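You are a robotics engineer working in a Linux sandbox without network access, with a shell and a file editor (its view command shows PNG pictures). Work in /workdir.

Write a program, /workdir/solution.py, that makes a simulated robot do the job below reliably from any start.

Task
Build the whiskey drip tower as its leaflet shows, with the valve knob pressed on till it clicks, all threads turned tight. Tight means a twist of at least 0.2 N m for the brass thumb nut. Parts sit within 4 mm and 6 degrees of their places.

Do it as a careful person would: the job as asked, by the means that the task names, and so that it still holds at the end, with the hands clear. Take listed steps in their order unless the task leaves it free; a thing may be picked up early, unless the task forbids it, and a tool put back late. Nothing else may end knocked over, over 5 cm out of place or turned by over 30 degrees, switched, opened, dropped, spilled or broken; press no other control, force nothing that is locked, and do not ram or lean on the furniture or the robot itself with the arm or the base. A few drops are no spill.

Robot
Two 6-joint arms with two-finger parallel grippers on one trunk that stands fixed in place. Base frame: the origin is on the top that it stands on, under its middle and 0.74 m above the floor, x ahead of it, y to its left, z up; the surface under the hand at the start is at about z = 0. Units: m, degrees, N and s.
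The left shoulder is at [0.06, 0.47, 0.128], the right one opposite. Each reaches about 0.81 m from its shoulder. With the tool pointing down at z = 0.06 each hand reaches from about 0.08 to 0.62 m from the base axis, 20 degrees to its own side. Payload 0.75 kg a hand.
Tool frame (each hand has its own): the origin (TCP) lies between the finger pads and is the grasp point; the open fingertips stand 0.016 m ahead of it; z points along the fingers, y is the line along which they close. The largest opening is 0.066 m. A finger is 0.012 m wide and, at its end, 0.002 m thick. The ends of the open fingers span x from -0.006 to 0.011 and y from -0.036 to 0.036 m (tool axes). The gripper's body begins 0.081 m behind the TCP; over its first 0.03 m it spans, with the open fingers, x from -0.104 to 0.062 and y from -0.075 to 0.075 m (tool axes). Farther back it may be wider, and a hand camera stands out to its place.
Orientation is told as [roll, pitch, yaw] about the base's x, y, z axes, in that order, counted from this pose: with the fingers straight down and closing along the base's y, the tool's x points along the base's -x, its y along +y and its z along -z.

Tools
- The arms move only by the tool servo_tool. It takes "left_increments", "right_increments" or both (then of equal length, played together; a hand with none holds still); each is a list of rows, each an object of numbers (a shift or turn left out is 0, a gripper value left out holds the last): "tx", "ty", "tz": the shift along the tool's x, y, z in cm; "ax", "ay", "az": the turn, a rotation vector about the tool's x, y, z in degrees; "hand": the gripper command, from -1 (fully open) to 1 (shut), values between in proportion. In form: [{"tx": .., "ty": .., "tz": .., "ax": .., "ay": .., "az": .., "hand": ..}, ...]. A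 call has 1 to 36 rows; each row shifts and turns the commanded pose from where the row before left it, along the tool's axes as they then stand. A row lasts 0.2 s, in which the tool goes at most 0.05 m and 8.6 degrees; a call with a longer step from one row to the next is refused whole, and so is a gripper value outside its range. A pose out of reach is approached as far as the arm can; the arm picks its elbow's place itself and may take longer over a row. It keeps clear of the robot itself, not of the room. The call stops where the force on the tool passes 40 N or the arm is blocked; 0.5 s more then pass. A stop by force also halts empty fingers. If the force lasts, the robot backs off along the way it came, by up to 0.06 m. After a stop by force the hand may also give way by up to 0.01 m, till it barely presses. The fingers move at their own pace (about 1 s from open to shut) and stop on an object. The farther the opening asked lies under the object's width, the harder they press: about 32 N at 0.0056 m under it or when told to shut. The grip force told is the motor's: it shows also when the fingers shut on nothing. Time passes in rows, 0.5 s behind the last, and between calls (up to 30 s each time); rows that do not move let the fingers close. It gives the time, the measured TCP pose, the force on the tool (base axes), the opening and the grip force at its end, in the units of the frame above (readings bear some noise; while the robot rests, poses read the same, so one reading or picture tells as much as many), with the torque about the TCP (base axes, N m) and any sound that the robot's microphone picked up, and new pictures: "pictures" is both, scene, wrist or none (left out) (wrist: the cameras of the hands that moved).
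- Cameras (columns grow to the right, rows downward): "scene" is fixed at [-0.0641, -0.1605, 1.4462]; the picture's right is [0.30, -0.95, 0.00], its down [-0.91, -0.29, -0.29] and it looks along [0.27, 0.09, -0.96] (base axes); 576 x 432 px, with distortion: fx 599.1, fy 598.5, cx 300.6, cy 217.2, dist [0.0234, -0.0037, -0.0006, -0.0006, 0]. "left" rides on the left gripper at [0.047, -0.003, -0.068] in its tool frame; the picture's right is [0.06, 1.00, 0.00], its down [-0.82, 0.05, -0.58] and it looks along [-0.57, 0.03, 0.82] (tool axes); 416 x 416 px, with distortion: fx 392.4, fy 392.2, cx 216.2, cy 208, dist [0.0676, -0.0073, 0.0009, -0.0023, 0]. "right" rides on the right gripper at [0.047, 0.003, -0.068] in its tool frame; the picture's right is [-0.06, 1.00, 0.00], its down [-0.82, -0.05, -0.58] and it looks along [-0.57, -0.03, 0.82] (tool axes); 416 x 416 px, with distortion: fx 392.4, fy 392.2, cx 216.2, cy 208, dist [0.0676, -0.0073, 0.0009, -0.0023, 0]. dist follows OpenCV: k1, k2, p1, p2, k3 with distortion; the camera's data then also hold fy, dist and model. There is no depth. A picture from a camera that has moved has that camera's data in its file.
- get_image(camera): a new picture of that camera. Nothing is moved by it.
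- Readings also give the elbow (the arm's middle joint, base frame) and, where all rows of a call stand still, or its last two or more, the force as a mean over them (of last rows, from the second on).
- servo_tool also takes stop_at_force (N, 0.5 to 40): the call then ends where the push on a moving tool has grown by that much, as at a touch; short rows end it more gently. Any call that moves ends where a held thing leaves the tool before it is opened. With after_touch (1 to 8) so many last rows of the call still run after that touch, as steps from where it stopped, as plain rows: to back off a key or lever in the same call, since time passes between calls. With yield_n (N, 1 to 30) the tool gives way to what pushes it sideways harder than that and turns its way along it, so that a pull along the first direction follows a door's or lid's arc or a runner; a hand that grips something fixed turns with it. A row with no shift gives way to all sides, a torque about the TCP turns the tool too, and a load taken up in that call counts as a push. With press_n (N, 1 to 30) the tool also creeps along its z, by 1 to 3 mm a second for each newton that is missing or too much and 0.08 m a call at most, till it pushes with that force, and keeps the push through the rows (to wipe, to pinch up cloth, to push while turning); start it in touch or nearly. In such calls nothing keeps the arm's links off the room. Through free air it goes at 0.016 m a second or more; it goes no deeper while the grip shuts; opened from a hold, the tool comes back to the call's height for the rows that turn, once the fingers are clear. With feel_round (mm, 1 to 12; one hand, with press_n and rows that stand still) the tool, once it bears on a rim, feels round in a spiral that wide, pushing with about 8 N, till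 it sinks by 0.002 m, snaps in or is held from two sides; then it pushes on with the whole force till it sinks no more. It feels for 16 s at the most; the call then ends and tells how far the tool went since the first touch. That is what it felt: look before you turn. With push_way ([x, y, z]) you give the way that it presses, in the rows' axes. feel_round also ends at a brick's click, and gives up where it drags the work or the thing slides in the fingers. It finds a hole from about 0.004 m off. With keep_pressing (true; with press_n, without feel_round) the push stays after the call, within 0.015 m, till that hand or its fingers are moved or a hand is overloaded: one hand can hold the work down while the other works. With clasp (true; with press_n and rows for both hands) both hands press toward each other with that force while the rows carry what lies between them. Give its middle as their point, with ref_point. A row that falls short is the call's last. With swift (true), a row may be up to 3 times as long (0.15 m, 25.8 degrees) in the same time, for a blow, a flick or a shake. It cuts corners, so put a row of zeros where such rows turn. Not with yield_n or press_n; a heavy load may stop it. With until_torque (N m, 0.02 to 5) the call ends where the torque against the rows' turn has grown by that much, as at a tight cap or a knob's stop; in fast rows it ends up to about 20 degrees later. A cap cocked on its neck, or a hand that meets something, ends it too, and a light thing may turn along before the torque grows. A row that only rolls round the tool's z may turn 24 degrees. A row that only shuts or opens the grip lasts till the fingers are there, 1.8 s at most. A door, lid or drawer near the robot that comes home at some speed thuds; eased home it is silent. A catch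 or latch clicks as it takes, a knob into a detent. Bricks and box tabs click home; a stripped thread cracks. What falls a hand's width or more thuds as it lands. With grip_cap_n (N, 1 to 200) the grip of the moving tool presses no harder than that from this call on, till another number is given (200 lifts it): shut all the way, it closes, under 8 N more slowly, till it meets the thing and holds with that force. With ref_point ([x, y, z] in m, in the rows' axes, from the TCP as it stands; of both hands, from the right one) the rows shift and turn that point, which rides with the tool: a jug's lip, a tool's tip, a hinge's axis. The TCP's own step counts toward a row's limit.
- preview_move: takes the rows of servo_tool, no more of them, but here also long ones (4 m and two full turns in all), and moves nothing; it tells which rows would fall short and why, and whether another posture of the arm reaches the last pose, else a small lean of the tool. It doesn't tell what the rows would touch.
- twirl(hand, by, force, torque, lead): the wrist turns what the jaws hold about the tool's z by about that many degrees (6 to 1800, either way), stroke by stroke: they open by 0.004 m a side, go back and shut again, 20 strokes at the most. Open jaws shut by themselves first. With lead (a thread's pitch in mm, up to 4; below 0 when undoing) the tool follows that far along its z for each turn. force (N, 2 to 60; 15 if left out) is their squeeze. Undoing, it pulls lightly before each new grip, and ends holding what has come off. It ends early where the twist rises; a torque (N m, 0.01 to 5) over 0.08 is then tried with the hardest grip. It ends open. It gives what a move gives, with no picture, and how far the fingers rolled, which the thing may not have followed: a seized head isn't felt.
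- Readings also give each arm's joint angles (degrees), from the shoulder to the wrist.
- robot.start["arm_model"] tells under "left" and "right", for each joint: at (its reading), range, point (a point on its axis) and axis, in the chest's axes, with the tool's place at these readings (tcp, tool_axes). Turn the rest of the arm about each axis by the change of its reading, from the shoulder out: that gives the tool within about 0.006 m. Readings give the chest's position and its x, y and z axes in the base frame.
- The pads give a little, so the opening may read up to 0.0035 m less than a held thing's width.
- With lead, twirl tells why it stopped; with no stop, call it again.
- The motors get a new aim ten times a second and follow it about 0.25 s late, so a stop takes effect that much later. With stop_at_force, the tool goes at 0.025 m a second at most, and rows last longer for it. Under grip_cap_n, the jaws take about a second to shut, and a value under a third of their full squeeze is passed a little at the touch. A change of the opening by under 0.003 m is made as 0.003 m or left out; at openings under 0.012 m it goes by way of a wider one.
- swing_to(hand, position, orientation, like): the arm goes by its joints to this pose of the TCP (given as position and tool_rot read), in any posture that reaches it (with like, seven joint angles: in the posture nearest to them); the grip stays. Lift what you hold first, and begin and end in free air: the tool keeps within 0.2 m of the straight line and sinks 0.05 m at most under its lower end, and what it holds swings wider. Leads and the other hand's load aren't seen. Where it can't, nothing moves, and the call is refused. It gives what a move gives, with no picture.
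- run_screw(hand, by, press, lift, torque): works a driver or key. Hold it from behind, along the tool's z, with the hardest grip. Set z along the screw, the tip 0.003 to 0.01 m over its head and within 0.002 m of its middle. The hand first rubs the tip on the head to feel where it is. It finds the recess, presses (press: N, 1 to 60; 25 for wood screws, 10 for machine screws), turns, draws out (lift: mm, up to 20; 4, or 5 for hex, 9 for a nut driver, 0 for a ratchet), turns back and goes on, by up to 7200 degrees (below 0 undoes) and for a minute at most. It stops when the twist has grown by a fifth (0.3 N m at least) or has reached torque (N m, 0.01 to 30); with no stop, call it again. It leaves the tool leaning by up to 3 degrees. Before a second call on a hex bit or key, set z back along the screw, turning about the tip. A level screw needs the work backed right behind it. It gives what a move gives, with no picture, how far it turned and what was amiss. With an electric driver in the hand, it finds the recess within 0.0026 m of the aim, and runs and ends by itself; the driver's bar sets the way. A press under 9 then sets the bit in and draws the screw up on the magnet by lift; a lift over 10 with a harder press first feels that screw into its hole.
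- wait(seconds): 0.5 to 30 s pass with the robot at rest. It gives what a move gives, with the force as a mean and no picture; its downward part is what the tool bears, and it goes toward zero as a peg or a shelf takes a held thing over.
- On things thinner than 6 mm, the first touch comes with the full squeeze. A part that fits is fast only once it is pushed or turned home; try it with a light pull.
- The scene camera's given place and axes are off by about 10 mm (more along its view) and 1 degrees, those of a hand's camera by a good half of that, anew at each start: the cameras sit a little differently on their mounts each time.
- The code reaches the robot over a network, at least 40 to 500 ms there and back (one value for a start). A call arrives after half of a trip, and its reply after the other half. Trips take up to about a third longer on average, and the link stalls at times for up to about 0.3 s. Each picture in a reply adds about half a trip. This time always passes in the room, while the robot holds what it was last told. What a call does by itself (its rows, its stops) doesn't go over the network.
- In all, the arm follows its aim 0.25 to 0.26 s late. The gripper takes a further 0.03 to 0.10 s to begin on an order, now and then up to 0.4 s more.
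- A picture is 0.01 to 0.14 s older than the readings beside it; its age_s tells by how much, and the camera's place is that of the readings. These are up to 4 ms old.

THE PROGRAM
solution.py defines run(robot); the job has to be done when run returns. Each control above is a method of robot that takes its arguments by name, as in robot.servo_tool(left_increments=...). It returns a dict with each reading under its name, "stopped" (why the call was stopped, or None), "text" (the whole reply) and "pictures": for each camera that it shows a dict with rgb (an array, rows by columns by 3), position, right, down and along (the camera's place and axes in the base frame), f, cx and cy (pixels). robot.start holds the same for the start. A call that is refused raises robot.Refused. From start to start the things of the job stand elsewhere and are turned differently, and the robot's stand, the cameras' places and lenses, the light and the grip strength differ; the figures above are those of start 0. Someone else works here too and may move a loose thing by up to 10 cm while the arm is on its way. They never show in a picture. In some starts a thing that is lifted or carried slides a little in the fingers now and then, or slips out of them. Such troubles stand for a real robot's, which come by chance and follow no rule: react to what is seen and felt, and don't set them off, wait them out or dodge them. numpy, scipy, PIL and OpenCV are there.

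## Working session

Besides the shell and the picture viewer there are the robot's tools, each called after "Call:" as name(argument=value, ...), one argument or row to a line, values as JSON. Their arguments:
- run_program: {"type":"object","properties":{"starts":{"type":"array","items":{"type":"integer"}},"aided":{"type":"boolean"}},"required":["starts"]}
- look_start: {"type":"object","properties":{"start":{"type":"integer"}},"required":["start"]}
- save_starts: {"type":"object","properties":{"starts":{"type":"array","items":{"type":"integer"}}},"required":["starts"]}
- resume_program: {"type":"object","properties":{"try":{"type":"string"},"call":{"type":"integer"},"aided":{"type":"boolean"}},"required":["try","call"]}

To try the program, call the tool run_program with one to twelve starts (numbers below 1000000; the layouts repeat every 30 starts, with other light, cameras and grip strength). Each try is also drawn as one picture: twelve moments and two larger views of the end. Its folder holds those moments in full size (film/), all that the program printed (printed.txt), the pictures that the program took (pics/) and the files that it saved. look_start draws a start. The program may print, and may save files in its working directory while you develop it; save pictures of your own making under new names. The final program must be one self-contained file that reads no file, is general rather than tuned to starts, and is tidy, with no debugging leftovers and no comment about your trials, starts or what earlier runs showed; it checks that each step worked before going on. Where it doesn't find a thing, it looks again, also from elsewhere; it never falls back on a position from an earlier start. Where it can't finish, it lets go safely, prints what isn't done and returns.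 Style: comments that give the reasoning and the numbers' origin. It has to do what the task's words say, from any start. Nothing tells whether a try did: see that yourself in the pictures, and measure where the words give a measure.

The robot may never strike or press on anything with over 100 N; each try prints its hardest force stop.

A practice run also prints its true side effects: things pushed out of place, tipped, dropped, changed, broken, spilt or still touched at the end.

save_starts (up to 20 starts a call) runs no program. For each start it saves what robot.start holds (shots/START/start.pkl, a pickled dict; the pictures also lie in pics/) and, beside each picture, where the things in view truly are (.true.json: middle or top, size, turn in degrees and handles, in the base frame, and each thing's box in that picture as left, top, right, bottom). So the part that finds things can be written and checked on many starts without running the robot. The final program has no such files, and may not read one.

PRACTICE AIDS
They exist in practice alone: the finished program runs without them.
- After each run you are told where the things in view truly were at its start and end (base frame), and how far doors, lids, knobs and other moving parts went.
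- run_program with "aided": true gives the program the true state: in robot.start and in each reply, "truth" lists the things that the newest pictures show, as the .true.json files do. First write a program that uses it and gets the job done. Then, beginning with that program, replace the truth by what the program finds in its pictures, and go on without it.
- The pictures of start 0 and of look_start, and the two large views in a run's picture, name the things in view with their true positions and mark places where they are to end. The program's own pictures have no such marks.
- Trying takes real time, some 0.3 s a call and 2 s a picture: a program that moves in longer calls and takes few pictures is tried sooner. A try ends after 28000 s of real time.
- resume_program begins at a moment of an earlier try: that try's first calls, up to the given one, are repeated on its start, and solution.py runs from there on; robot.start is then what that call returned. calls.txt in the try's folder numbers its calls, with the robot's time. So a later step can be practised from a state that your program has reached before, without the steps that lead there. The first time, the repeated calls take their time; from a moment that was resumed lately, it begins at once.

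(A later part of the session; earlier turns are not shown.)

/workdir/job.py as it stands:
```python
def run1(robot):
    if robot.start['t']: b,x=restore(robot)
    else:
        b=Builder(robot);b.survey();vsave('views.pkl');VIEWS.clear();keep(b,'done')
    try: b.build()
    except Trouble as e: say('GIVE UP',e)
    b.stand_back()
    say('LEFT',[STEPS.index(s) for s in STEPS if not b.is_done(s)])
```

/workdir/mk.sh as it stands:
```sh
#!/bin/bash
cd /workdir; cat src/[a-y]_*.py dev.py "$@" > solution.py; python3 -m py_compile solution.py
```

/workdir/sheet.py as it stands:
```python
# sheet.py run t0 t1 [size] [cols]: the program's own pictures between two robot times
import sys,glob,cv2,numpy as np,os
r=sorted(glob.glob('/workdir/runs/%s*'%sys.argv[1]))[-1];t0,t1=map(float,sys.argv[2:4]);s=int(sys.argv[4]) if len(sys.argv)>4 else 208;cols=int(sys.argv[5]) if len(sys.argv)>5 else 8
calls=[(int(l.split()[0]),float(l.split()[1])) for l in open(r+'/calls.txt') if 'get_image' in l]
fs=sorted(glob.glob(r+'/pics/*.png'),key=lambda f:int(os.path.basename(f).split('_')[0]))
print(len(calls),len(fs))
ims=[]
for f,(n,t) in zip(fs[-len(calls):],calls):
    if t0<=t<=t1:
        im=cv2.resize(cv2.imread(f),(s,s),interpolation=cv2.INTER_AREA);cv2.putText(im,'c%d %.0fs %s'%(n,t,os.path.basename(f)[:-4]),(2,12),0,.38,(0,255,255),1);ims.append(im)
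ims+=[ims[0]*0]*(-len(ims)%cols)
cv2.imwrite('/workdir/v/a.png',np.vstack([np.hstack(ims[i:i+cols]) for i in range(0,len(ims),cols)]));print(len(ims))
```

```bash
cd /workdir && cat job.py > job8.py && echo "LAST=8" >> job8.py && ./mk.sh job8.py && cat job_drop.py && cat src/f_room.py
```

```text
TRUE=[]
def look2(self):
    r=self.link.robot.get_image(camera=self.name);picture=r["pictures"][self.name]
    t=r.get('truth');TRUE.append(t['things'] if isinstance(t,dict) and 'things' in t else t)
    return View(picture,self,self.finer_joints(told_camera(picture)@inverse(self.told_mount)))
Arm.look=look2
def truth_of(b,part,near):
    nm={'black valve knob':'valve knob'}.get(part.shape.name,part.shape.name);c={}
    for T in TRUE:
        for t in T or []:
            if t['name']==nm and 'centre' in t and all(length(p.middle-t['centre'])>.012 for p in b.room.parts if p is not part and p.shape is part.shape): c[tuple(t['centre'])]=t
    return min(c.values(),key=lambda t:length(t['centre']-near),default=None)
def regain(b,part,step):
    TRUE.clear();t0=b.link.reading['t'];around=part.middle
    try: found=b.search(part.shape,part.middle)
    except Trouble:
        t=truth_of(b,part,around);say('  LOST',t and (t['centre'],t['tilt']));keep(b,'lost',part=part,truth=t);b.room.parts.remove(part);raise
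    part.pose,part.astray,part.studied=found.pose,False,found.studied
    t=truth_of(b,part,part.middle)
    say('  FOUND',part.middle/MM,'tilt %.0f'%(tilt_of(part.pose)/DEG),t and ('true d %.1f tilt %.0f'%(length(part.middle-t['centre'])/MM,t['tilt'])),'dt %.0f'%(b.link.reading['t']-t0))
    keep(b,'found',part=part,truth=t)
def run1(robot):
    n=int(os.getcwd().split('_start')[-1]);rng=np.random.default_rng(n+500)
    b=Builder(robot);b.survey();vsave('views.pkl');VIEWS.clear();keep(b,'done')
    shapes=[NUT,NUT,KNOB,LID,SPREADER,VALVE,FILTER,BASKET,SHORT,SHORT,LONG,LONG,FLASK,JAR,TANK,DECK]
    done=set()
    for k in rng.permutation(len(shapes))[:COUNT]:
        sh=shapes[k];step=[s for s in STEPS if s.shape is sh][0];say('STEP',k,sh.name,'t=%.0f'%b.link.reading['t']);b.failed=[]
        try:
            b.clear_away()
            hide=[p for p in b.loose(sh) if p in done]
            b.loose=lambda s:[p for p in b.room.parts if p.shape is s and not p.fitted and p not in hide]
            plan=b.choose(step);part,arm=plan.part,plan.arm;done.add(part)
            if not b.pick(plan): say('  NOPICK');regain(b,part,step) if part.astray else 0;continue
            start=part.middle
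            arm.glide(raised(arm.tool,rng.uniform(.035,.09)))
            for i in range(30):
                m=carry(arm.tool@arm.hold,sh.middle);ang=rng.uniform(*((15,70) if sh in STUBBY else (3,10) if sh is DECK else (8,35)))*DEG*(1-i/40)
                goal=frame(m+np.r_[rng.normal(size=2)*.008,0])@nudge(np.r_[0,0,0,ang*turn(2,rng.uniform(0,7))[:,0]])@frame(-m)@arm.tool;path=arm.straight(goal)
                if arm.in_range(path).all() and abs(path[-1]-arm.joints).max()<1.6 and b.room.gaps(arm,path,load_balls=sh.balls(arm.hold)).min()>.004: arm.glide(goal);break
            p=arm.tool@arm.hold
            rows=[dict(zip(('tx','ty','tz'),map(float,.3*UP@arm.tool[:3,:3])),hand=float(np.clip(1-2*(arm.grasp.width+.003)/OPEN,-1,1)))]*4
            b.link.call('servo_tool',**{arm.name+'_increments':rows});arm.stay();arm.load=None
            part.pose=frame(p[:3,3]*(1,1,0));part.astray=True;arm.grip(min(OPEN,arm.grasp.width+.008));b.withdraw(arm);b.park(arm)
            say('  DROP',sh.name,start/MM)
        except Trouble as e:
            say('  EARLY TROUBLE',e);b.__dict__.pop('loose',0)
            with contextlib.suppress(Trouble): b.calm(step)
            if any(a.load for a in b.arms): break
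            continue
        del b.loose
        for i in range(7):
          plan=None
          try:
            for p in [p for p in b.room.parts if p.astray]: regain(b,p,step)
            b.loose=lambda s:[part]
            b.clear_away();plan=b.choose(step);arm=plan.arm;del b.loose
            say('  plan',plan.part.shape.name.split()[-1],arm.name,'lean',plan.grasp.lean,'w',plan.grasp.width/MM,'cost %.1f'%plan.cost,'' if plan.place.final else ('RELAY',plan.place.pose[:3,3]/MM,round(tilt_of(plan.place.pose)/DEG)))
            if not b.pick(plan):
                say('  MOVED',part.astray);continue
            arm.glide(raised(arm.tool,b.lift_for(plan.part,arm.tool@arm.hold)))
            if plan.place.final:
                b.bring(arm,plan.place,True);t=truth_of(b,part,carry(arm.tool@arm.hold,sh.middle))
                say('  GOOD',t and 'd %.1f tilt %.1f / %.1f'%(length(carry(arm.tool@arm.hold,sh.middle)-t['centre'])/MM,t['tilt'],tilt_of(arm.tool@arm.hold)/DEG));b.set_aside(arm);break
            b.put_down(arm,plan.place)
          except Trouble as e:
            say('  TROUBLE',e);b.__dict__.pop('loose',0);keep(b,'trouble')
            if plan: b.failed.append(plan)
            for i in range(2):
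                with contextlib.suppress(Trouble): b.calm(step);break
            if any(a.load for a in b.arms): return
            if part not in b.room.parts: break
        b.room.unseen=[]
COUNT=8


# ---------------------------------------------------------------- keeping clear

def drum(pose, radius, bottom, top):
    """An obstacle: a cylinder along the z of `pose`."""
    return pose @ frame((0, 0, (bottom + top) / 2)), (radius, 0.0, (top - bottom) / 2)


def block(pose, low, high):
    """An obstacle: a box between two corners given in the axes of `pose`."""
    low, high = np.array(low, float), np.array(high, float)
    return pose @ frame((low + high) / 2), tuple((high - low) / 2)


def distances(points, solids):
    """How far each point is outside the nearest of the solids."""
    points = points.astype(np.float32)
    nearest = np.full(points.shape[:-1], 1.0, np.float32)
    flat = points.reshape(-1, 3)
    low, high = flat.min(0) - 0.08, flat.max(0) + 0.08
    for pose, half in solids:
        extent = abs(pose[:3, :3]) @ (half[0], half[1] or half[0], half[2])
        if (pose[:3, 3] + extent < low).any() or (pose[:3, 3] - extent > high).any():
            continue
        x, y, z = abs(pose[:3, :3].T.astype(np.float32) @ (flat - pose[:3, 3].astype(np.float32)).T)
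        over = [x - half[0], y - half[1]] if half[1] else [np.sqrt(x * x + y * y) - half[0]]
        over.append(z - half[2])
        outside = np.sqrt(sum(np.maximum(side, 0) ** 2 for side in over))
        np.minimum(nearest, (outside + np.minimum(np.maximum.reduce(over), 0)).reshape(nearest.shape), out=nearest)
    return nearest


# Balls (x, y, z, radius in mm, tool axes) that cover the gripper, as measured in pictures of it.
# A finger's y counts from its pad.
FINGER_BALLS = np.array([(side * x, y, z, radius) for side in (-1, 1) for x, y, z, radius in (
    (3.5, 1.5, 15, 2), (5, 3, 9, 3), (7.5, 4.5, 1, 4.5), (8.5, 7, -9, 7), (9, 11, -21, 9),
    (12, 15, -35, 12), (13, 16, -49, 12), (7, 15, -64, 12))]) * MM
BODY_BALLS = np.array(
    [(x, y, -86, 16) for x in (-14, 6) for y in (-62, -44, -26, -9, 9, 26, 44, 62)]         # the rail
    + [(-27, 0, -90, 18), (25, 0, -86, 15), (50, 0, -76, 12), (50, 0, -88, 13)]             # plate, camera
    + [(x, y, z, 17) for x in (-101, -78) for y in (-11, 11) for z in (-106, -124)]         # the block opposite
    + [(-52, 0, -112, 20), (-15, 0, -115, 31), (0, 0, -150, 36), (0, 0, -195, 42)]) * MM    # motor and wrist
ARM_RADIUS = 0.04
MARGINS = (0.022, 0.011, 0.006, 0.003)      # how far a way through free air keeps from things, if it can


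def hand_balls(opening):
    one = FINGER_BALLS + (0, opening / 2, 0, 0)
    return np.vstack([one, one * (1, -1, 1, 1), BODY_BALLS])


def arm_balls(arm, joints, opening, load_balls=None):
    """Centres (poses x balls x 3) and radii of the balls that cover an arm and what it holds."""
    elbow, wrist, _ = arm.chain(joints + arm.offset)
    balls = hand_balls(opening) if load_balls is None else np.vstack([hand_balls(opening), load_balls])
    links = [elbow + share * (wrist - elbow) for share in np.linspace(0, 0.85, 6)]
    # The upper arm runs straight out and only then bends toward the elbow.
    upper = (turn(2, arm.side * joints[:, 0]) @ turn(1, joints[:, 1]))[..., 2]
    links += [arm.shoulder + reach * upper for reach in (0.16, 0.23, 0.3)]
    centres = np.concatenate([carry(arm.tool_at(joints), balls[:, :3]), np.stack(links, 1)], 1)
    return centres, np.r_[balls[:, 3], [ARM_RADIUS] * 5, 0.035, 0.045, 0.05, 0.055]


def arm_solids(arm, joints):
    """An arm as an obstacle to the other one, and to its sight."""
    elbow, wrist, _ = arm.chain(joints + arm.offset)
    tool, pad = arm.tool_at(joints), arm.opening / 2
    fingers = [block(tool @ turn_pose(side), (-x, pad + inner, back), (x, pad + outer, front))
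               for side in (0, math.pi) for x, inner, outer, back, front in
               np.array([(9, 0, 6, 4, 17), (14, 0, 14, -18, 4), (24, 3, 27, -72, -18)]) * MM]
    return fingers + [block(tool, (-0.03, -0.077, -0.097), (0.03, 0.077, -0.07)),
                      block(tool, (0, -0.012, -0.1), (0.064, 0.012, -0.066)),
                      block(tool, (-0.118, -0.028, -0.14), (0, 0.028, -0.09)), drum(tool, 0.045, -0.24, -0.09),
                      drum(frame(elbow, upright_to(wrist - elbow)), ARM_RADIUS, -0.04, FOREARM)]


class Room:
    """All that an arm must not touch, and ways around it."""

    def __init__(self, arms):
        self.arms = arms
        self.parts = []
        here = np.eye(4)
        # The table, the walls that close in on it, the camera mast, and the room that the robot keeps around the
        # arms' bases (as preview_move tells).
        self.fixed = [block(here, (-1, -1, -1), (2, 1, 0)), block(here, (0.69, -1, -1), (2, 1, 2)),
                      block(here, (-1, 0.62, -1), (2, 2, 2)), block(here, (-1, -2, -1), (2, -0.58, 2)),
                      drum(here, 0.055, 0, 0.03), drum(here, 0.035, 0, 2)]
        self.fixed += [drum(frame(arm.shoulder * (1, 1, 0)), radius, 0, top)
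                       for arm in arms for radius, top in ((0.113, 0.086), (0.075, 0.16))]
        self.pegs = []      # what the decks and spacers come on
        self.unseen = []    # stand-ins for things that have not been looked at yet
        self.bumps = []     # (arm, posture) where something unknown was met

    def known(self):
        """The parts, but for the trays, that stand where they are thought to."""
        return [part for part in self.parts
                if not part.astray and part.shape is not TRAY and all(part is not arm.load for arm in self.arms)]

    def off_trays(self, points):
        """How far points are from being over a tray; below zero if they are."""
        return distances(points, [block(part.pose, TRAY.plate[0] - UP, TRAY.plate[1] + UP)
                                  for part in self.parts if part.shape is TRAY])

    def solids(self, arm, without=()):
        solids = self.fixed + self.pegs
        for part in self.parts:
            if part not in without and all(part is not each.load for each in self.arms):
                solids = solids + part.shape.solids(part.pose)
        for other in self.arms:
            if other is not arm:
                solids = solids + arm_solids(other, other.joints)
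                if other.load and other.load not in without:
                    solids = solids + other.load.shape.solids(other.tool @ other.hold)
        return solids

    def ball_gaps(self, arm, joints, opening=None, load_balls=None, without=()):
        """How far each ball of an arm is from anything, for a stack of postures; -1 where a joint is out of range."""
        joints = np.asarray(joints, float)
        flat = joints.reshape(-1, 6)
        opening = arm.opening if opening is None else opening
        gaps = np.full((len(flat), len(arm_balls(arm, np.zeros((1, 6)), opening, load_balls)[1])), -1.0)
        usable = np.flatnonzero(arm.in_range(flat, 4 * DEG))
        solids = self.solids(arm, without) + self.unseen
        for first in range(0, len(usable), 400):
            some = usable[first:first + 400]
            centres, radii = arm_balls(arm, flat[some], opening, load_balls)
            gaps[some] = distances(centres, solids) - radii
        return gaps.reshape(joints.shape[:-1] + gaps.shape[-1:])

    def gaps(self, arm, joints, **options):
        return self.ball_gaps(arm, joints, **options).min(-1)

    def crowding(self, arm, joints, opening, without=()):
        """A cost for working in each of a stack of postures: near 0 in the open, infinite where it cannot be done."""
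        gaps = self.ball_gaps(arm, joints, opening, without=without)
        # The fingertips are placed to a millimetre or so; the rest of the hand and the arm are known less well.
        needed = np.full(gaps.shape[-1], 12 * MM)
        balls = hand_balls(opening)
        needed[:len(balls)] = 1 * MM + 0.025 * length(balls[:, ::2][:, :2] - (0, 0.016))
        ease = np.maximum(gaps / needed, -2)
        spare = np.minimum(joints - JOINT_LOW, JOINT_HIGH - joints)
        cost = np.exp(0.7 * (1 - ease)).max(-1) + 0.1 * np.exp(0.7 * (1 - ease)).sum(-1)
        cost = cost + np.exp(-np.maximum(spare, 0) / (7 * DEG)).sum(-1) + 12 * np.maximum(1 - ease.min(-1), 0)
        # A load that sits 2 degrees askew in the hand moves the wrist by about 8 mm, so that much reach is kept spare.
        cost = cost + 2.5 * np.exp((length(arm.chain(joints)[1] - arm.shoulder) - FULL_REACH) / (8 * MM))
        # The balls err on the large side, so a slight overlap is dear but not ruled out.
        return np.where((gaps > 0.5 * needed - 2 * MM).all(-1) & arm.in_range(joints), cost, np.inf)

    def route(self, arm, start, goal, margin):
        """Corners of a free way in joint space: the shortest through a handful of lifted postures."""
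        load_balls = arm.load.shape.balls(arm.hold) if arm.load else None
        ends = arm.tool_at(np.array([start, goal]))
        end_gaps = np.maximum(self.gaps(arm, [start, goal], load_balls=load_balls), -0.012)

        def free(joints):
            # Next to its ends a way may pass as near to things as the ends themselves do; a narrow one, all along.
            away = length(arm.tool_at(joints)[:, None, :3, 3] - ends[:, :3, 3])
            needed = np.minimum(margin, (end_gaps - 1 * MM + min(12 * margin - 0.03, 0.15) * away).min(1))
            for bumped, posture in self.bumps:
                needed[(bumped is arm) & (abs(joints - posture)[:, :5].max(1) < 4 * DEG)] = np.inf
            return self.gaps(arm, joints, load_balls=load_balls) >= needed

        lifted = [raised(end @ frame((0, 0, -back)), up) for end in ends
                  for back in (0, 0.05, 0.11) for up in (0, 0.03, 0.06, 0.11, 0.18, 0.26) if back or up]
        lifted += [frame(up * UP - back * unit(end[:3, 2] * (1, 1, 0))) @ end for end in ends
                   for back in (0.05, 0.11) for up in (0.01, 0.03, 0.06, 0.11)]
        nodes = arm.joints_for(np.array(lifted))
        chance = np.random.default_rng(0)
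        blocked, passed = set(), set()
        nodes = np.vstack([start, goal, nodes[arm.in_range(nodes) & free(np.nan_to_num(nodes))]])
        for _ in range(4):
            tips = arm.tool_at(nodes)[:, :3, 3]
            # Going along low down counts for more, since things there may have been moved unseen.
            low = np.clip(1.2 - np.minimum(tips[:, None, 2], tips[:, 2]) / 0.15, 0, 1)
            cost = (length(tips[:, None] - tips) + 3 * low * length(tips[:, None, :2] - tips[:, :2])
                    + 0.15 * abs(nodes[:, None] - nodes).max(-1) + 0.03)
            for _ in range(120):
                for i, j in blocked:
                    cost[i, j] = cost[j, i] = 0
                _, before = csgraph.dijkstra(cost, indices=0, return_predecessors=True)
                if before[1] < 0:
                    break
                way = [1]
                while way[0]:
                    way.insert(0, before[way[0]])
                for i, j in zip(way, way[1:]):
                    if (i, j) not in passed:
                        count = 3 + int(max(length(tips[i] - tips[j]) / max(0.7 * margin, 0.006),
                                            abs(nodes[i] - nodes[j]).max() / (2.5 * DEG)))
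                        if not free(np.linspace(nodes[i], nodes[j], count)[1:-1]).all():
                            blocked.add((i, j))
                            break
                        passed.add((i, j))
                else:
                    return nodes[way[1:]]
            extra = start + chance.random((60, 1)) * (goal - start) + chance.normal(size=(60, 6)) * 0.45
            extra = extra[arm.in_range(extra)]
            nodes = np.vstack([nodes, extra[free(extra)][:14]])
        return None

    def travel(self, arm, goal, margins=MARGINS):
        """Takes an arm through free air to a posture; a narrow way is taken slowly, with a stop at each corner."""
        for margin in margins:
            corners = self.route(arm, arm.joints, goal, margin)
            if corners is not None:
                break
        else:
            raise NoWay("no free way for the %s arm" % arm.name)
        say('      travel', arm.name, len(corners), margin) if margin < 0.02 else 0 #D
        for leg in corners[:, None] if arm.load or margin < 0.02 else [corners]:
            path = np.vstack([arm.joints, arm.paced(leg, min(1.4 * margin + 0.005, 0.03))])
            try:
                arm.follow(path[1:])
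            except Stopped as stop:
                if arm.load and not arm.holding:
                    raise
                reached = length(path - arm.joints).argmin()
                self.bumps.append((arm, path[min(reached + 1, len(path) - 1)]))
                arm.follow(arm.paced(path[reached::-1][:4], 0.015))
                raise NoWay(str(stop))

    def viewpoints(self, arm, target, ranges, elevations, margin=0.018, without=(), width=0.015):
        """Free postures whose camera has `target` in its middle and in plain sight; and their ways of looking."""
        heading, elevation, roll, distance = (grid.ravel() for grid in np.meshgrid(
            np.arange(0, 360, 20) * DEG, np.array(elevations) * DEG, np.arange(0, 360, 45) * DEG, ranges))
        axes = turn(2, heading) @ turn(1, math.pi / 2 + elevation) @ turn(2, roll)
        eyes = target - axes[..., 2] * distance[:, None]
        joints = arm.joints_for(frame(eyes, axes) @ inverse(arm.mount))
        good = np.flatnonzero(arm.in_range(joints) & (abs(joints[:, 3]) < 100 * DEG))
        if len(good):
            share = np.linspace(0.1, 0.85, 14)[:, None, None]
            sight = distances(eyes[good] + share * (target - eyes[good]), self.solids(arm, without))
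            good = good[(sight > width * share[..., 0]).all(0)]
        if len(good):
            good = good[self.gaps(arm, joints[good]) > margin]
        return joints[good], axes[good, :, 2]
```

Call:
run_program(
  starts=[213],
)

```text
start 213: the program ran to its end; ended at 1532 s after 771 calls; force stops 0; side effects: none; picture: runs/053_start213/film.png
truly, at the start (base frame, m): tower foot middle [0.375, 0.01, 0.125], turned -90.0 degrees; catch flask middle [0.092, -0.178, 0.034], turned 109.0 degrees; short copper spacer middle [0.275, 0.175, 0.052], turned -90.0 degrees; long black spacer middle [0.325, 0.2, 0.062], turned -90.0 degrees; short copper spacer middle [0.275, 0.225, 0.052], turned -90.0 degrees; long black spacer middle [0.325, 0.25, 0.062], turned -90.0 degrees; short copper spacer middle [0.275, 0.275, 0.052], turned -90.0 degrees; long black spacer middle [0.325, 0.3, 0.062], turned -90.0 degrees; walnut tower deck middle [0.458, 0.366, 0.024], turned -90.0 degrees; walnut tower deck middle [0.458, 0.214, 0.024], turned -90.0 degrees; clear spice jar middle [0.215, -0.029, 0.035], turned -83.0 degrees; stem filter middle [0.502, -0.043, 0.039], turned 116.0 degrees; spice basket middle [0.556, -0.341, 0.033], turned 72.0 degrees; drip spreader middle [0.39, -0.353, 0.016], turned -141.0 degrees; amber whiskey tank middle [0.402, -0.22, 0.052], turned -23.0 degrees; valve rod middle [0.49, -0.27, 0.057], turned -90.0 degrees
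truly, at the end (base frame, m): tower foot middle [0.375, 0.01, 0.125], turned -90.0 degrees; catch flask middle [0.37, 0.009, 0.052], turned 102.0 degrees; long black spacer middle [0.325, 0.2, 0.062], turned -90.0 degrees; short copper spacer middle [0.331, 0.065, 0.062], turned -111.0 degrees; long black spacer middle [0.325, 0.25, 0.062], turned -90.0 degrees; short copper spacer middle [0.33, -0.045, 0.062], turned -159.0 degrees; long black spacer middle [0.325, 0.3, 0.062], turned -90.0 degrees; walnut tower deck middle [0.378, 0.009, 0.11], turned -90.0 degrees; walnut tower deck middle [0.458, 0.214, 0.024], turned -90.0 degrees; clear spice jar middle [0.37, 0.007, 0.127], turned -68.0 degrees; stem filter middle [0.37, 0.006, 0.157], turned 147.0 degrees; spice basket middle [0.37, 0.005, 0.15], turned -88.0 degrees; drip spreader middle [0.39, -0.353, 0.016], turned -141.0 degrees; amber whiskey tank middle [0.402, -0.22, 0.052], turned -23.0 degrees; valve rod middle [0.49, -0.27, 0.057], turned -90.0 degrees; tank lid middle [0.423, -0.491, 0.01], turned -75.0 degrees
```

```bash
cd /workdir && grep -n "found\|candidate\|^foot\|STEP\|plan\|TROUBLE\|MOVED\|!!" runs/053_start213/log.txt | cut -c1-200; sed -n '/STEP 7/,$p' runs/053_start213/log.txt | head -60 | cut -c1-200
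```

```text
2:   found long black spacer [327.52 246.39   7.83] tilt 0 score 0.86
3:   found long black spacer [328.01 297.06   6.62] tilt 0 score 0.83
4:   found long black spacer [327.54 196.37   7.5 ] tilt 0 score 0.82
5:   found brass thumb nut [232.9  261.37  -0.19] tilt 8 score 0.80
6:   found black valve knob [ 290.55 -363.12    8.18] tilt 6 score 0.79
7:   found short copper spacer [277.65 221.63   7.79] tilt 0 score 0.79
8:   found brass thumb nut [173.8   77.69  -0.82] tilt 3 score 0.78
9:   found short copper spacer [277.59 171.71   7.8 ] tilt 0 score 0.77
10:   found tank lid [ 422.75 -496.99    2.06] tilt 9 score 0.77
11:   found drip spreader [ 389.25 -356.62    8.95] tilt 1 score 0.76
12:   found short copper spacer [278.09 272.05   6.81] tilt 0 score 0.75
13:   found stem filter [503.21 -46.42   0.42] tilt 1 score 0.74
14:   found clear spice jar [216.39 -31.17  -0.5 ] tilt 0 score 0.72
15:   found brass thumb nut [141.93 204.89  -1.37] tilt 0 score 0.71
16:   found catch flask [  91.56 -180.2     0.77] tilt 1 score 0.69
17:   found spice basket [ 547.66 -344.96    5.09] tilt 15 score 0.68
18:   found ring stand [ 390.13 -173.23    8.29] tilt 0 score 0.66
19:   found walnut tower deck [451.89 209.49  19.65] tilt 1 score 0.66
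20:   found walnut tower deck [453.16 361.8   19.06] tilt 0 score 0.65
21:   found amber whiskey tank [ 402.09 -223.56   10.03] tilt 0 score 0.59
22:   found ring stand [ 390.64 -275.27    6.36] tilt 4 score 0.55
23:   candidate valve rod in its holder [ 489.76 -274.13   54.45] tilt 1 score 0.46
26:   candidate valve rod in its holder [528.56 277.43  25.49] tilt 69 score 0.37
29:   candidate valve rod in its holder [ 492.87 -129.44   10.68] tilt 93 score 0.37
32:   candidate valve rod in its holder [532.66 367.86  15.33] tilt 84 score 0.41
35:   candidate valve rod in its holder [ 532.15 -168.97   11.38] tilt 98 score 0.36
38:   candidate valve rod in its holder [475.77 288.32  25.28] tilt 90 score 0.38
41:   candidate valve rod in its holder [553.99 116.93  29.35] tilt 60 score 0.36
44:foot [371.15   6.42  -0.07] -90.27666295524585 trays [(array([ 389.43, -273.92]), 0), (array([392.86, 286.85]), -90)] parts 26
46:STEP 0 catch flask t=543
47:  plan flask right lean -64 w 29.6 cost 0.8 fall 0 from [  91.9  -179.87    0.77] 
73:STEP 1 short copper spacer t=628
74:  plan spacer left lean 57 w 16.0 cost 0.7 fall 0 from [277.34 171.72   7.8 ] 
118:STEP 2 short copper spacer t=732
119:  plan spacer left lean 50 w 16.0 cost 0.6 fall 0 from [277.55 221.55   7.79] 
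166:STEP 3 short copper spacer t=844
167:  plan spacer left lean 50 w 16.0 cost 0.7 fall 0 from [277.9  271.74   6.81] 
210:STEP 4 walnut tower deck t=943
211:  plan deck left lean 44 w 44.4 cost 0.9 fall 0 from [453.18 361.8   19.06] 
249:STEP 5 clear spice jar t=1040
251:  plan jar right lean -80 w 58.0 cost 2.2 fall 0 from [216.45 -31.1   -0.5 ] 
280:STEP 6 stem filter t=1147
281:  plan filter right lean -57 w 12.0 cost 0.4 fall 0 from [503.22 -46.08   0.42] 
309:STEP 7 spice basket t=1227
311:  plan basket right lean -72 w 49.4 cost 2.6 fall 0 from [ 547.66 -344.96    5.09] 
353:  TROUBLE the spice basket cannot be put there as it is held
355:STEP 7 spice basket t=1351
357:  TROUBLE the spice basket cannot be put there as it is held
359:STEP 7 spice basket t=1368
369:  plan basket left lean -72 w 49.4 cost 2.5 fall 0 from [  98.97 -129.53   -0.05] 
404:STEP 8 drip spreader t=1525
STEP 7 spice basket t=1227
   tower [-0.09  1.34  0.  ] yaw -0.02 870
  plan basket right lean -72 w 49.4 cost 2.6 fall 0 from [ 547.66 -344.96    5.09] 
   refit [-0.29  0.1   0.83] z 6.3 tilt 17.4 score 0.78 0.79 q 0.77 0.77
      [44]
   refit [ 0.22 -0.34 -0.13] z 6.1 tilt 17.3 score 0.77 0.73 q 0.77 0.73
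      [45]
      arrive [ 5.64 -1.69  7.91]
      arrive [-0.78 -0.17  1.12]
      go_on [-0.1  -0.24  0.75] F [-5.2 -0.3  0.3]
   gripped 48.1 30.0 [ 1.03  0.34 -0.71]
   in hand [ 0.21  0.18 -0.27] [ 0.1  -0.14 -0.31] score 0.61 0.61 0
      [46]
      arrive [-0.42 -0.79  3.04]
   measure: load-entry [-0.52  2.32 10.15] tilt [-0.71 -2.88] seat moved [ 1.59 -0.23  0.41] scores 0.85 0.52 [69, -40, -120] 
      [47]
      arrive [ 0.21 -0.4  -2.6 ]
      arrive [ 0.09  1.09 -0.22]
      arrive [-0.7  -1.18 -0.61]
      arrive [0.47 0.24 2.34]
      go_on [-0.84 -1.77 -9.4 ] F [0.4 0.2 8.7]
      rub [-0.94 -1.21 -9.35] F [1.5 2.7 3.1]
    gate 72.0 missed, height 73.4
      arrive [1.82 2.19 2.6 ]
      arrive [-0.35  0.86  0.06]
      arrive [-0.58  1.06  2.19]
      arrive [-0.31 -1.88  0.03]
      go_on [ 0.07 -2.31 -9.3 ] F [1.2 0.7 8.8]
      rub [-0.79 -1.69 -9.2 ] F [2.9 4.8 2.9]
    gate 72.0 missed, height 73.2
      arrive [2.1  1.02 2.82]
      arrive [-0.17  0.91 -0.16]
      arrive [-1.21  1.74  0.18]
      arrive [0.08 0.45 0.13]
      go_on [-0.51 -2.16 -9.33] F [ 0.3 -1.3  7. ]
      rub [-0.34  0.42 -9.3 ] F [4.4 4.8 3.9]
    gate 72.0 missed, height 73.3
      arrive [1.11 0.77 0.53]
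      arrive [-0.39  1.1   1.84]
      arrive [0.37 1.15 0.44]
      arrive [-0.   -1.84 -0.62]
      go_on [-0.22 -3.01 -9.12] F [0.9 0.4 7.5]
      rub [-0.75 -2.44 -9.01] F [2.6 4.4 3.5]
    gate 72.0 missed, height 73.0
  TROUBLE the spice basket cannot be put there as it is held
== keep trouble 1351.4 cpu 363 real 1732 ['603', '469']
STEP 7 spice basket t=1351
   tower [-0.61 -1.43  0.  ] yaw -0.15 1360
  TROUBLE the spice basket cannot be put there as it is held
== keep trouble 1368.3 cpu 364 real 1757 ['603', '487']
STEP 7 spice basket t=1368
   in hand [-0.16 -0.09 -0.12] [-0.12  0.21  0.3 ] score 0.67 0.67 0
      [48]
      arrive [ 2.16 -0.35  1.05]
      arrive [ 0.08 -0.82 -0.85]
      go_on [ 0.44 -0.14 -1.56] F [0.1 1.1 1.5]
      press [ 0.14  0.24 -2.54] F [ 1.1 -1.3  5.7]
   refit [-0.75  0.04 -0.07] z -0.0 tilt 1.3 score 0.69 0.69 q 0.73 0.73
      [49]
   tower [0.44 0.34 0.  ] yaw 0.16 1437
```

```bash
cd /workdir && python3 sheet.py 052_start213 140 400 200 8
```

```text
503 506
56
```

View /workdir/v/a.png

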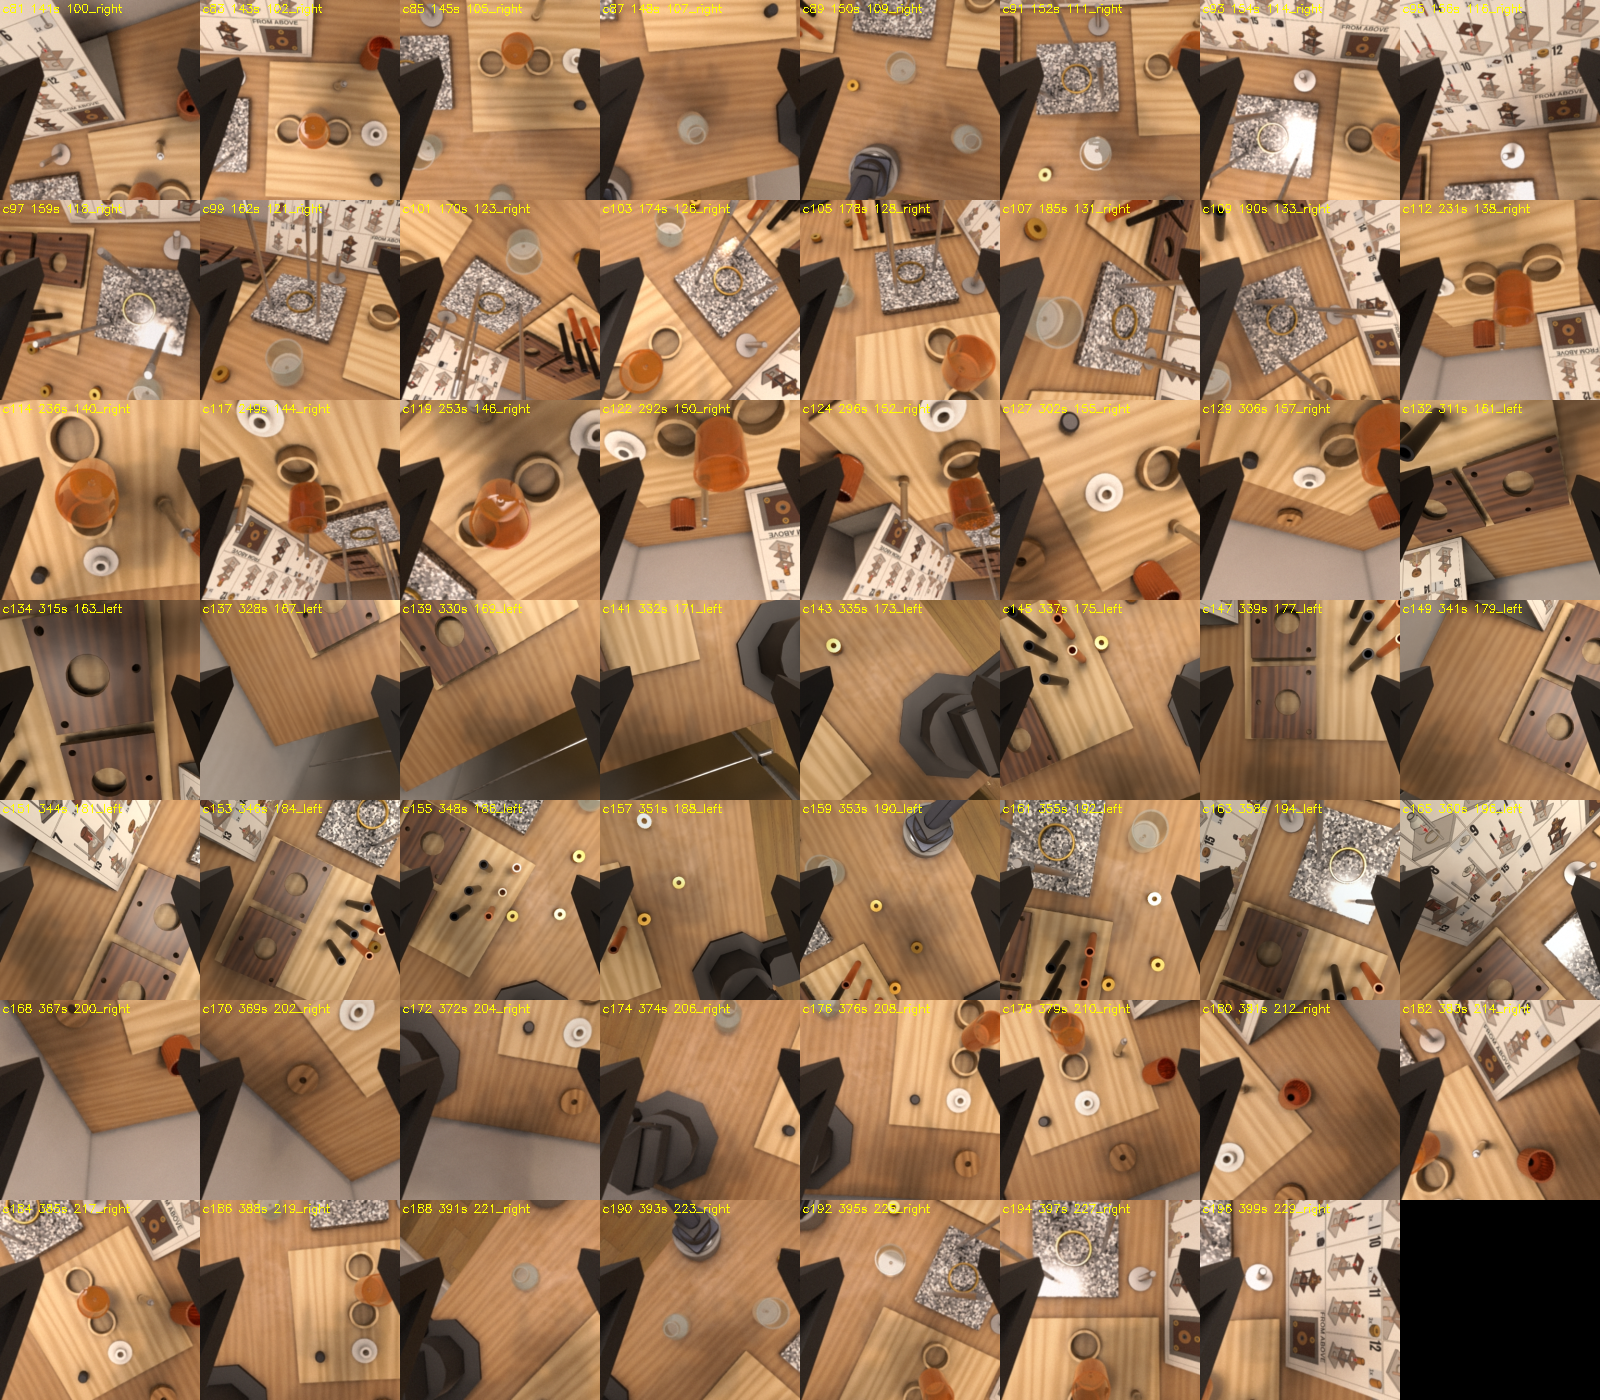

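```bash
cd /workdir && cat src/h_parts.py; sed -n 1,135p src/g_shape.py; cat off.py; sed -n 22,45p runs/053_start213/log.txt | cut -c1-160
```

```text
def tube(bore, outer, height, bevel):
    return [(bore + bevel, 0), (outer, 0), (outer, height), (bore + bevel, height), (bore, height - bevel),
            (bore, bevel)]


# Forms and shades are as measured in close pictures of the parts.
PALE, RED = ((-0.5, -2, -1), (2, -0.08, 0.07)), ((-1.2, 0.2, -1), (0.1, 2, 0.08))
BLACK, GREY = ((-3, -1, -1), (-0.3, 0.15, 0.07)), ((-3, -1, -1), (-0.25, -0.22, 0.03))
WOODEN, WALNUT = ((-0.55, -0.2, -1), (0.35, 0.25, 0.07)), ((-0.8, -0.35, -1), (-0.12, 0.08, 0.07))
BRASS, STEEL = ((-0.9, -0.4, 0.07), (1, 2, 1)), ((-0.5, -0.6, -1), (0.4, 0.05, 0.07))
COPPER = ((-1.2, 0.0, -1), (0.4, 2, -0.025))
ROD_PLACES = [(0, 55), (-55, -40), (55, -40)]
FOOT = Shape("tower foot", PALE, plate=((-90, -75, 0), (90, 85, 18)),
             turned=[(0, 0, [(29.5, 18), (33, 18), (33, 24), (29.5, 24)])]
             + [(x, y, [(0, 18), (4, 18), (4, 247), (2.8, 250), (0, 250)]) for x, y in ROD_PLACES])
DECK = Shape("walnut tower deck", WALNUT, plate=((-68, -54, 0), (68, 69, 8)),
             bores=[(0, 0, 24.6)] + [(x, y, 5) for x, y in ROD_PLACES])
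FLASK = Shape("catch flask", PALE, [(0, 0), (28, 0), (28, 34), (14.8, 54), (14.8, 68), (12.2, 68), (12.2, 53.5),
                                    (25.4, 33.5), (25.4, 3), (0, 3)], glassy=True, crisp=0.45)
JAR = Shape("clear spice jar", PALE, [(2, 0), (5, 0), (23.7, 13), (23.7, 22), (29, 22), (29, 70), (26, 70), (26, 26),
                                      (2.8, 26)], glassy=True, crisp=0.45)
TANK = Shape("amber whiskey tank", RED, [(2, 0), (5, 0), (23.7, 13), (23.7, 22), (29, 22), (29, 82), (26.3, 82),
                                         (26, 26), (4, 26)], glassy=True, crisp=0.62)
FILTER = Shape("stem filter", PALE, [(0, 0), (24.7, 0), (24.7, 4), (6, 4), (6, 76.5), (4.6, 78), (0, 78)])
BASKET = Shape("spice basket", COPPER, [(7, 0), (24.7, 0), (24.7, 56), (21.4, 56), (21.4, 4), (7, 4)])
SPREADER = Shape("drip spreader", PALE, [(6.5, 0), (27, 0), (27, 4), (12, 4), (12, 16), (6.5, 16)])
VALVE = Shape("valve rod", PALE, [(0, 0), (3, 0), (3, 9), (6, 9), (6, 80), (5, 81), (3.5, 81), (3.5, 90), (2.7, 91),
                                   (0, 91)])
LID = Shape("tank lid", WOODEN, [(6.6, 0), (25.3, 0), (25.3, 7), (29, 7), (29, 19), (6.6, 19)])
SHORT = Shape("short copper spacer", COPPER, tube(4.5, 8, 88, 0.8))
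LONG = Shape("long black spacer", BLACK, tube(4.5, 8, 108, 0.8))
NUT = Shape("brass thumb nut", BRASS, [(4.6, 0), (7.5, 0), (7.5, 5.2), (12.8, 5.2), (12.8, 15), (4.6, 15)])
KNOB = Shape("black valve knob", GREY, [(4, 0), (11, 0), (11, 14), (9, 17), (0, 17), (0, 10), (4, 10)])
STAND = Shape("ring stand", WOODEN, [(24.5, 0), (29.5, 0), (29.5, 23), (24.5, 23)])
HELD_VALVE = Shape("valve rod in its holder", STEEL, [(0, 0), (9, 0), (9, 13), (6, 13), (6, 83), (5, 84), (3.5, 84),
                                                      (3.5, 93), (2.7, 94), (0, 94)])
HOLDER = Shape("valve rod's holder", WOODEN, [(3.5, 0), (9, 0), (9, 13), (3.5, 13)])
TRAY = Shape("tray", WOODEN, plate=((-150, -150, 0), (150, 150, 8)))
STUBBY, SLENDER, SPACERS = (NUT, KNOB, LID, SPREADER), (SHORT, LONG, FILTER, VALVE), (SHORT, LONG)
NESTING = [{STAND, JAR}, {STAND, TANK}, {HOLDER, VALVE}]
KIT = [DECK] * 2 + [SHORT, LONG, NUT] * 3 + [FLASK, JAR, FILTER, BASKET, SPREADER, TANK, HELD_VALVE, LID, KNOB]


# ---------------------------------------------------------------- the shapes of the parts

class Shape:
    """A part's form in its own axes (origin in the middle of its underside), given in millimetres.

    `turned` lists (x, y, outline) of round pieces; an outline is a closed loop of (radius, height) that
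    runs outward along the underside, up the outside and back. `plate` is (low corner, high corner) of a
    flat piece, and `bores` lists (x, y, radius) of the holes through it. `shade` gives the least and the
    greatest (brightness, redness, yellowness) that it shows, in log colours counted from those of the table.
    `crisp` is the share of its edges that a picture of it usually shows.
    """

    GRAIN = 0.25 * MM

    def __init__(self, name, shade, outline=None, turned=(), plate=None, bores=(), glassy=False, crisp=0.76):
        self.name, self.shade, self.glassy, self.crisp = name, np.array(shade), glassy, crisp
        self.turned = [(np.array([x, y, 0]) * MM, np.array(loop, float) * MM)
                       for x, y, loop in ([(0, 0, outline)] if outline else turned)]
        self.plate = None if plate is None else np.array(plate, float) * MM
        self.bores = np.array(bores, float).reshape(-1, 3) * MM
        self.round = plate is None
        self.height = max([loop[:, 1].max() for _, loop in self.turned] + ([] if self.round else [self.plate[1, 2]]))
        self.radius = self.turned[0][1][:, 0].max() if self.round else length(self.plate[1, :2])
        self.middle = np.array([0, 0, self.height / 2])
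        self.overturned = frame(2 * self.middle, turn(0, math.pi))
        self.sections = []
        for _, loop in self.turned:
            section = np.zeros((loop.max(0) / self.GRAIN + 3).astype(int)[::-1], np.uint8)
            self.sections.append(cv2.fillPoly(section, [np.round(loop / self.GRAIN).astype(np.int32)], 1) > 0)
        self.creases = self.find_creases()

    def find_creases(self):
        """Points, directions and outward normals along all sharp edges."""
        found = []

        def circle(centre, radius, height, outward):
            angle = np.linspace(0, 2 * math.pi, int(np.clip(radius / (0.5 * MM), 14, 48)), endpoint=False)
            ray = np.c_[np.cos(angle), np.sin(angle), 0 * angle]
            found.append((centre + radius * ray + height * UP, np.cross(UP, ray), outward[0] * ray + outward[1] * UP))

        for centre, loop in self.turned:
            ways = unit(np.roll(loop, -1, 0) - loop)
            for (radius, height), way in zip(loop, unit(ways + np.roll(ways, 1, 0))):
                if radius > 0:
                    circle(centre, radius, height, (way[1], -way[0]))
        if not self.round:
            for level, side in zip(self.plate[:, 2], (-0.7, 0.7)):
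                for x, y, radius in self.bores:
                    circle(np.array([x, y, 0]), radius, level, (-0.7, side))
                corners = np.array([(self.plate[i, 0], self.plate[j, 1], level)
                                    for i, j in ((0, 0), (1, 0), (1, 1), (0, 1))])
                for start, end in zip(corners, np.roll(corners, -1, 0)):
                    way = np.tile(unit(end - start), (24, 1))
                    found.append((np.linspace(start, end, 26)[1:-1], way, 0.7 * np.cross(way, UP) + side * UP))
        return [np.vstack(column) for column in zip(*found)]

    def bands(self):
        """(centre, radius, bottom, top) of stacked cylinders that enclose the round pieces."""
        bands = []
        for centre, loop in self.turned:
            for start, end in zip(loop, np.roll(loop, -1, 0)):
                if end[1] > start[1]:
                    marks = np.linspace(start, end, 2 + int(abs(end[0] - start[0]) / (6 * MM)))
                    bands += [(centre, max(a[0], b[0]), a[1], b[1]) for a, b in zip(marks, marks[1:])]
        return bands

    def widest(self):
        """The radius and the middle of the widest piece."""
        _, radius, bottom, top = max(self.bands, key=lambda band: (band[1], band[3] - band[2]))
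        return radius, (bottom + top) / 2 * UP

    def solids(self, pose):
        return [drum(pose @ frame(centre), *size) for centre, *size in self.bands] + (
            [] if self.round else [block(pose, *self.plate)])

    def skin(self):
        """Points all over the outside, about a centimetre apart."""
        if not self.round:
            x, y = np.meshgrid(*(np.linspace(low, high, 12) for low, high in self.plate.T[:2]))
            return np.c_[x.ravel(), y.ravel(), np.full(x.size, self.plate[:, 2].mean())]
        return np.array([(radius * math.cos(angle), radius * math.sin(angle), height)
                         for _, radius, bottom, top in self.bands
                         for height in np.linspace(bottom, top, 2 + int((top - bottom) / 0.016))
                         for angle in np.linspace(0, 2 * math.pi, 4 + int(radius / 0.004), endpoint=False)])

    @property
    def core(self):
        return self.middle + 0.7 * (self.skin - self.middle)

    def balls(self, pose):
        return np.c_[carry(pose, self.skin), np.full(len(self.skin), 2 * MM)]

    def contains(self, points):
        inside = np.zeros(points.shape[:-1], bool)
        for (centre, _), section in zip(self.turned, self.sections):
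            radius = np.hypot(points[..., 0] - centre[0], points[..., 1] - centre[1])
            inside |= section[np.clip(np.round(points[..., 2] / self.GRAIN), -1, section.shape[0] - 1).astype(int),
                              np.minimum(np.round(radius / self.GRAIN), section.shape[1] - 1).astype(int)]
        if not self.round:
            solid = ((points > self.plate[0]) & (points < self.plate[1])).all(-1)
            for x, y, radius in self.bores:
                solid &= np.hypot(points[..., 0] - x, points[..., 1] - y) > radius
            inside |= solid
        return inside

    def edges(self, eye):
        """Points and directions of the creases and outlines seen from `eye`, and which are seen directly."""
        found = [self.creases]
        for centre, loop in self.turned:
            to_eye = eye - centre
            for start, end in zip(loop, np.roll(loop, -1, 0)):
                run = end - start
                if run[1] < 2.5 * MM:
                    continue
                # A wall's outline lies where its normal is square to the line of sight.
                cosine = (start[0] + run[0] / run[1] * (to_eye[2] - start[1])) / (length(to_eye[:2]) + 1e-9)
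                if abs(cosine) > 0.98:
                    continue
                count = int(np.clip(length(run) / (3.5 * MM), 2, 70))
                along = start + (np.arange(count)[:, None] + 0.5) / count * run
                for angle in math.atan2(to_eye[1], to_eye[0]) + np.array([-1, 1]) * math.acos(cosine):
                    ray = np.array([math.cos(angle), math.sin(angle), 0])
                    way = np.tile(unit(run[0] * ray + run[1] * UP), (count, 1))
                    found.append((centre + along[:, :1] * ray + along[:, 1:] * UP, way, np.tile(ray, (count, 1))))
        points, ways, outward = (np.vstack(column) for column in zip(*found))
        steps = np.arange(0.5, min(2 * self.radius + self.height, 0.09) / MM, 1.8)[:, None, None] * MM
        direct = ~self.contains(points + 0.6 * MM * outward + steps * unit(eye - points)).any(0)
        shown = direct | self.glassy
        return points[shown], ways[shown], direct[shown]

# offline helpers: rebuild arms and views from a dump
import glob,pickle,time,sys
for _f in sorted(glob.glob('/workdir/src/[a-y]_*.py')): exec(compile(open(_f).read(),_f,'exec'))
from show import mont
np.set_printoptions(precision=2,suppress=True,linewidth=220)
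def many(f):
    f=open(f,'rb');D=[]
    while f.peek(): D.append(pickle.load(f))
    return D
def load_views(run,file='views.pkls'):
    D=pickle.load(open(run+'/views.pkl','rb')) if glob.glob(run+'/views.pkl') else many(run+'/'+file);arms={};V=[]
    for d in D:
        if d['name'] not in arms:
            a=Arm.__new__(Arm);a.name=d['name'];a.side=1. if a.name=='right' else -1.;a.shoulder=np.array([.06,-.47*a.side,.128]);a.offset=np.zeros(6);a.base=np.eye(4);a.told_mount=a.mount=d['told'];a.load=None;a.opening=OPEN;arms[a.name]=a
        v=View.__new__(View);v.__dict__.update(d);v.arm=arms[d['name']];V.append(v)
        if 'cal' in d: v.arm.offset,v.arm.base,v.arm.mount=d['cal']
    return arms,V
def bgr(v,s=1): return cv2.resize(v.rgb[...,::-1],None,fx=s,fy=s,interpolation=cv2.INTER_CUBIC)
def overlay(v,shape,pose,s=3,h=None,col=(0,255,0),im=None):
    p,_,d=shape.edges(carry(inverse(pose),v.eye));uv=v.project(carry(pose,p))
    im=bgr(v,s) if im is None else im
    for (x,y),k,c in zip(uv,d,v.clear_at(uv)):
        if c: cv2.circle(im,(int((x+.5)*s),int((y+.5)*s)),1,col if k else (255,0,255),-1)
    if h is None: return im
    c=(v.project(carry(pose,shape.middle))+.5)*s
    return cv2.getRectSubPix(im,(h,h),tuple(map(float,c)))
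def ortho(V,z,p=1.5):
    x,y=np.meshgrid(np.arange(-50,850,p),np.arange(-700,700,p),indexing='ij');P=np.stack([x,y,0*x+z],-1)[::-1,::-1]*MM;acc=0;w=0
    for v in V:
        uv=v.project(P);m=v.clear_at(uv)*unit(v.eye-P)[...,2]**8
        acc=acc+m[...,None]*sample(v.rgb,uv)[...,::-1];w=w+m
    im=(acc/(w[...,None]+1e-9)).astype(np.uint8)
    for yy in range(-600,601,100):
        for xx in range(0,801,100): cv2.circle(im,(int((700-yy)/p),int((850-xx)/p)),2,(255,0,0),-1)
    return im
def say(*a): LOUD and print(*a)
LOUD=False
def shot(*a): pass
SHAPES={s.name:s for s in list(globals().values()) if isinstance(s,Shape)}
def load_shot(run,n):
    D,G=pickle.load(open(glob.glob('runs/%s*'%run)[-1]+'/dbg/%03d.pkl'%n,'rb'));V=[]
    for d in D:
        a=Arm.__new__(Arm);a.name=d['name'];a.offset,a.base,a.mount=d['cal'];v=View.__new__(View);v.__dict__.update(d);v.arm=a;V.append(v)
    return V,[(SHAPES[n],p) for n,p in G]
   found ring stand [ 390.64 -275.27    6.36] tilt 4 score 0.55
   candidate valve rod in its holder [ 489.76 -274.13   54.45] tilt 1 score 0.46
   refit [0.04 0.63 0.95] z 8.4 tilt 0.1 score 0.65 0.77 q 0.50 0.65
      [1]
   candidate valve rod in its holder [528.56 277.43  25.49] tilt 69 score 0.37
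   refit [ -7.09 -33.41   0.61] z 17.9 tilt 80.0 score 0.51 0.51 q 0.46 0.43
      [2]
   candidate valve rod in its holder [ 492.87 -129.44   10.68] tilt 93 score 0.37
   refit [60.66 25.11 22.46] z 13.1 tilt 64.7 score 0.42 0.40 q 0.38 0.36
      [3]
   candidate valve rod in its holder [532.66 367.86  15.33] tilt 84 score 0.41
   refit [-8.03 17.06 -0.43] z 3.7 tilt 76.2 score 0.50 0.39 q 0.49 0.37
      [4]
   candidate valve rod in its holder [ 532.15 -168.97   11.38] tilt 98 score 0.36
   refit [ 14.93 -11.79   6.8 ] z 13.3 tilt 84.0 score 0.49 0.48 q 0.46 0.43
      [5]
   candidate valve rod in its holder [475.77 288.32  25.28] tilt 90 score 0.38
   refit [-13.39  -1.54   4.01] z 28.8 tilt 89.4 score 0.39 0.28 q 0.37 0.25
      [6]
   candidate valve rod in its holder [553.99 116.93  29.35] tilt 60 score 0.36
   refit [-30.56  48.02  13.42] z 0.9 tilt 27.0 score 0.45 0.41 q 0.28 0.21
      [7]
foot [371.15   6.42  -0.07] -90.27666295524585 trays [(array([ 389.43, -273.92]), 0), (array([392.86, 286.85]), -90)] parts 26
== keep done 543.3 cpu 329 real 753 ['603', '469']
```

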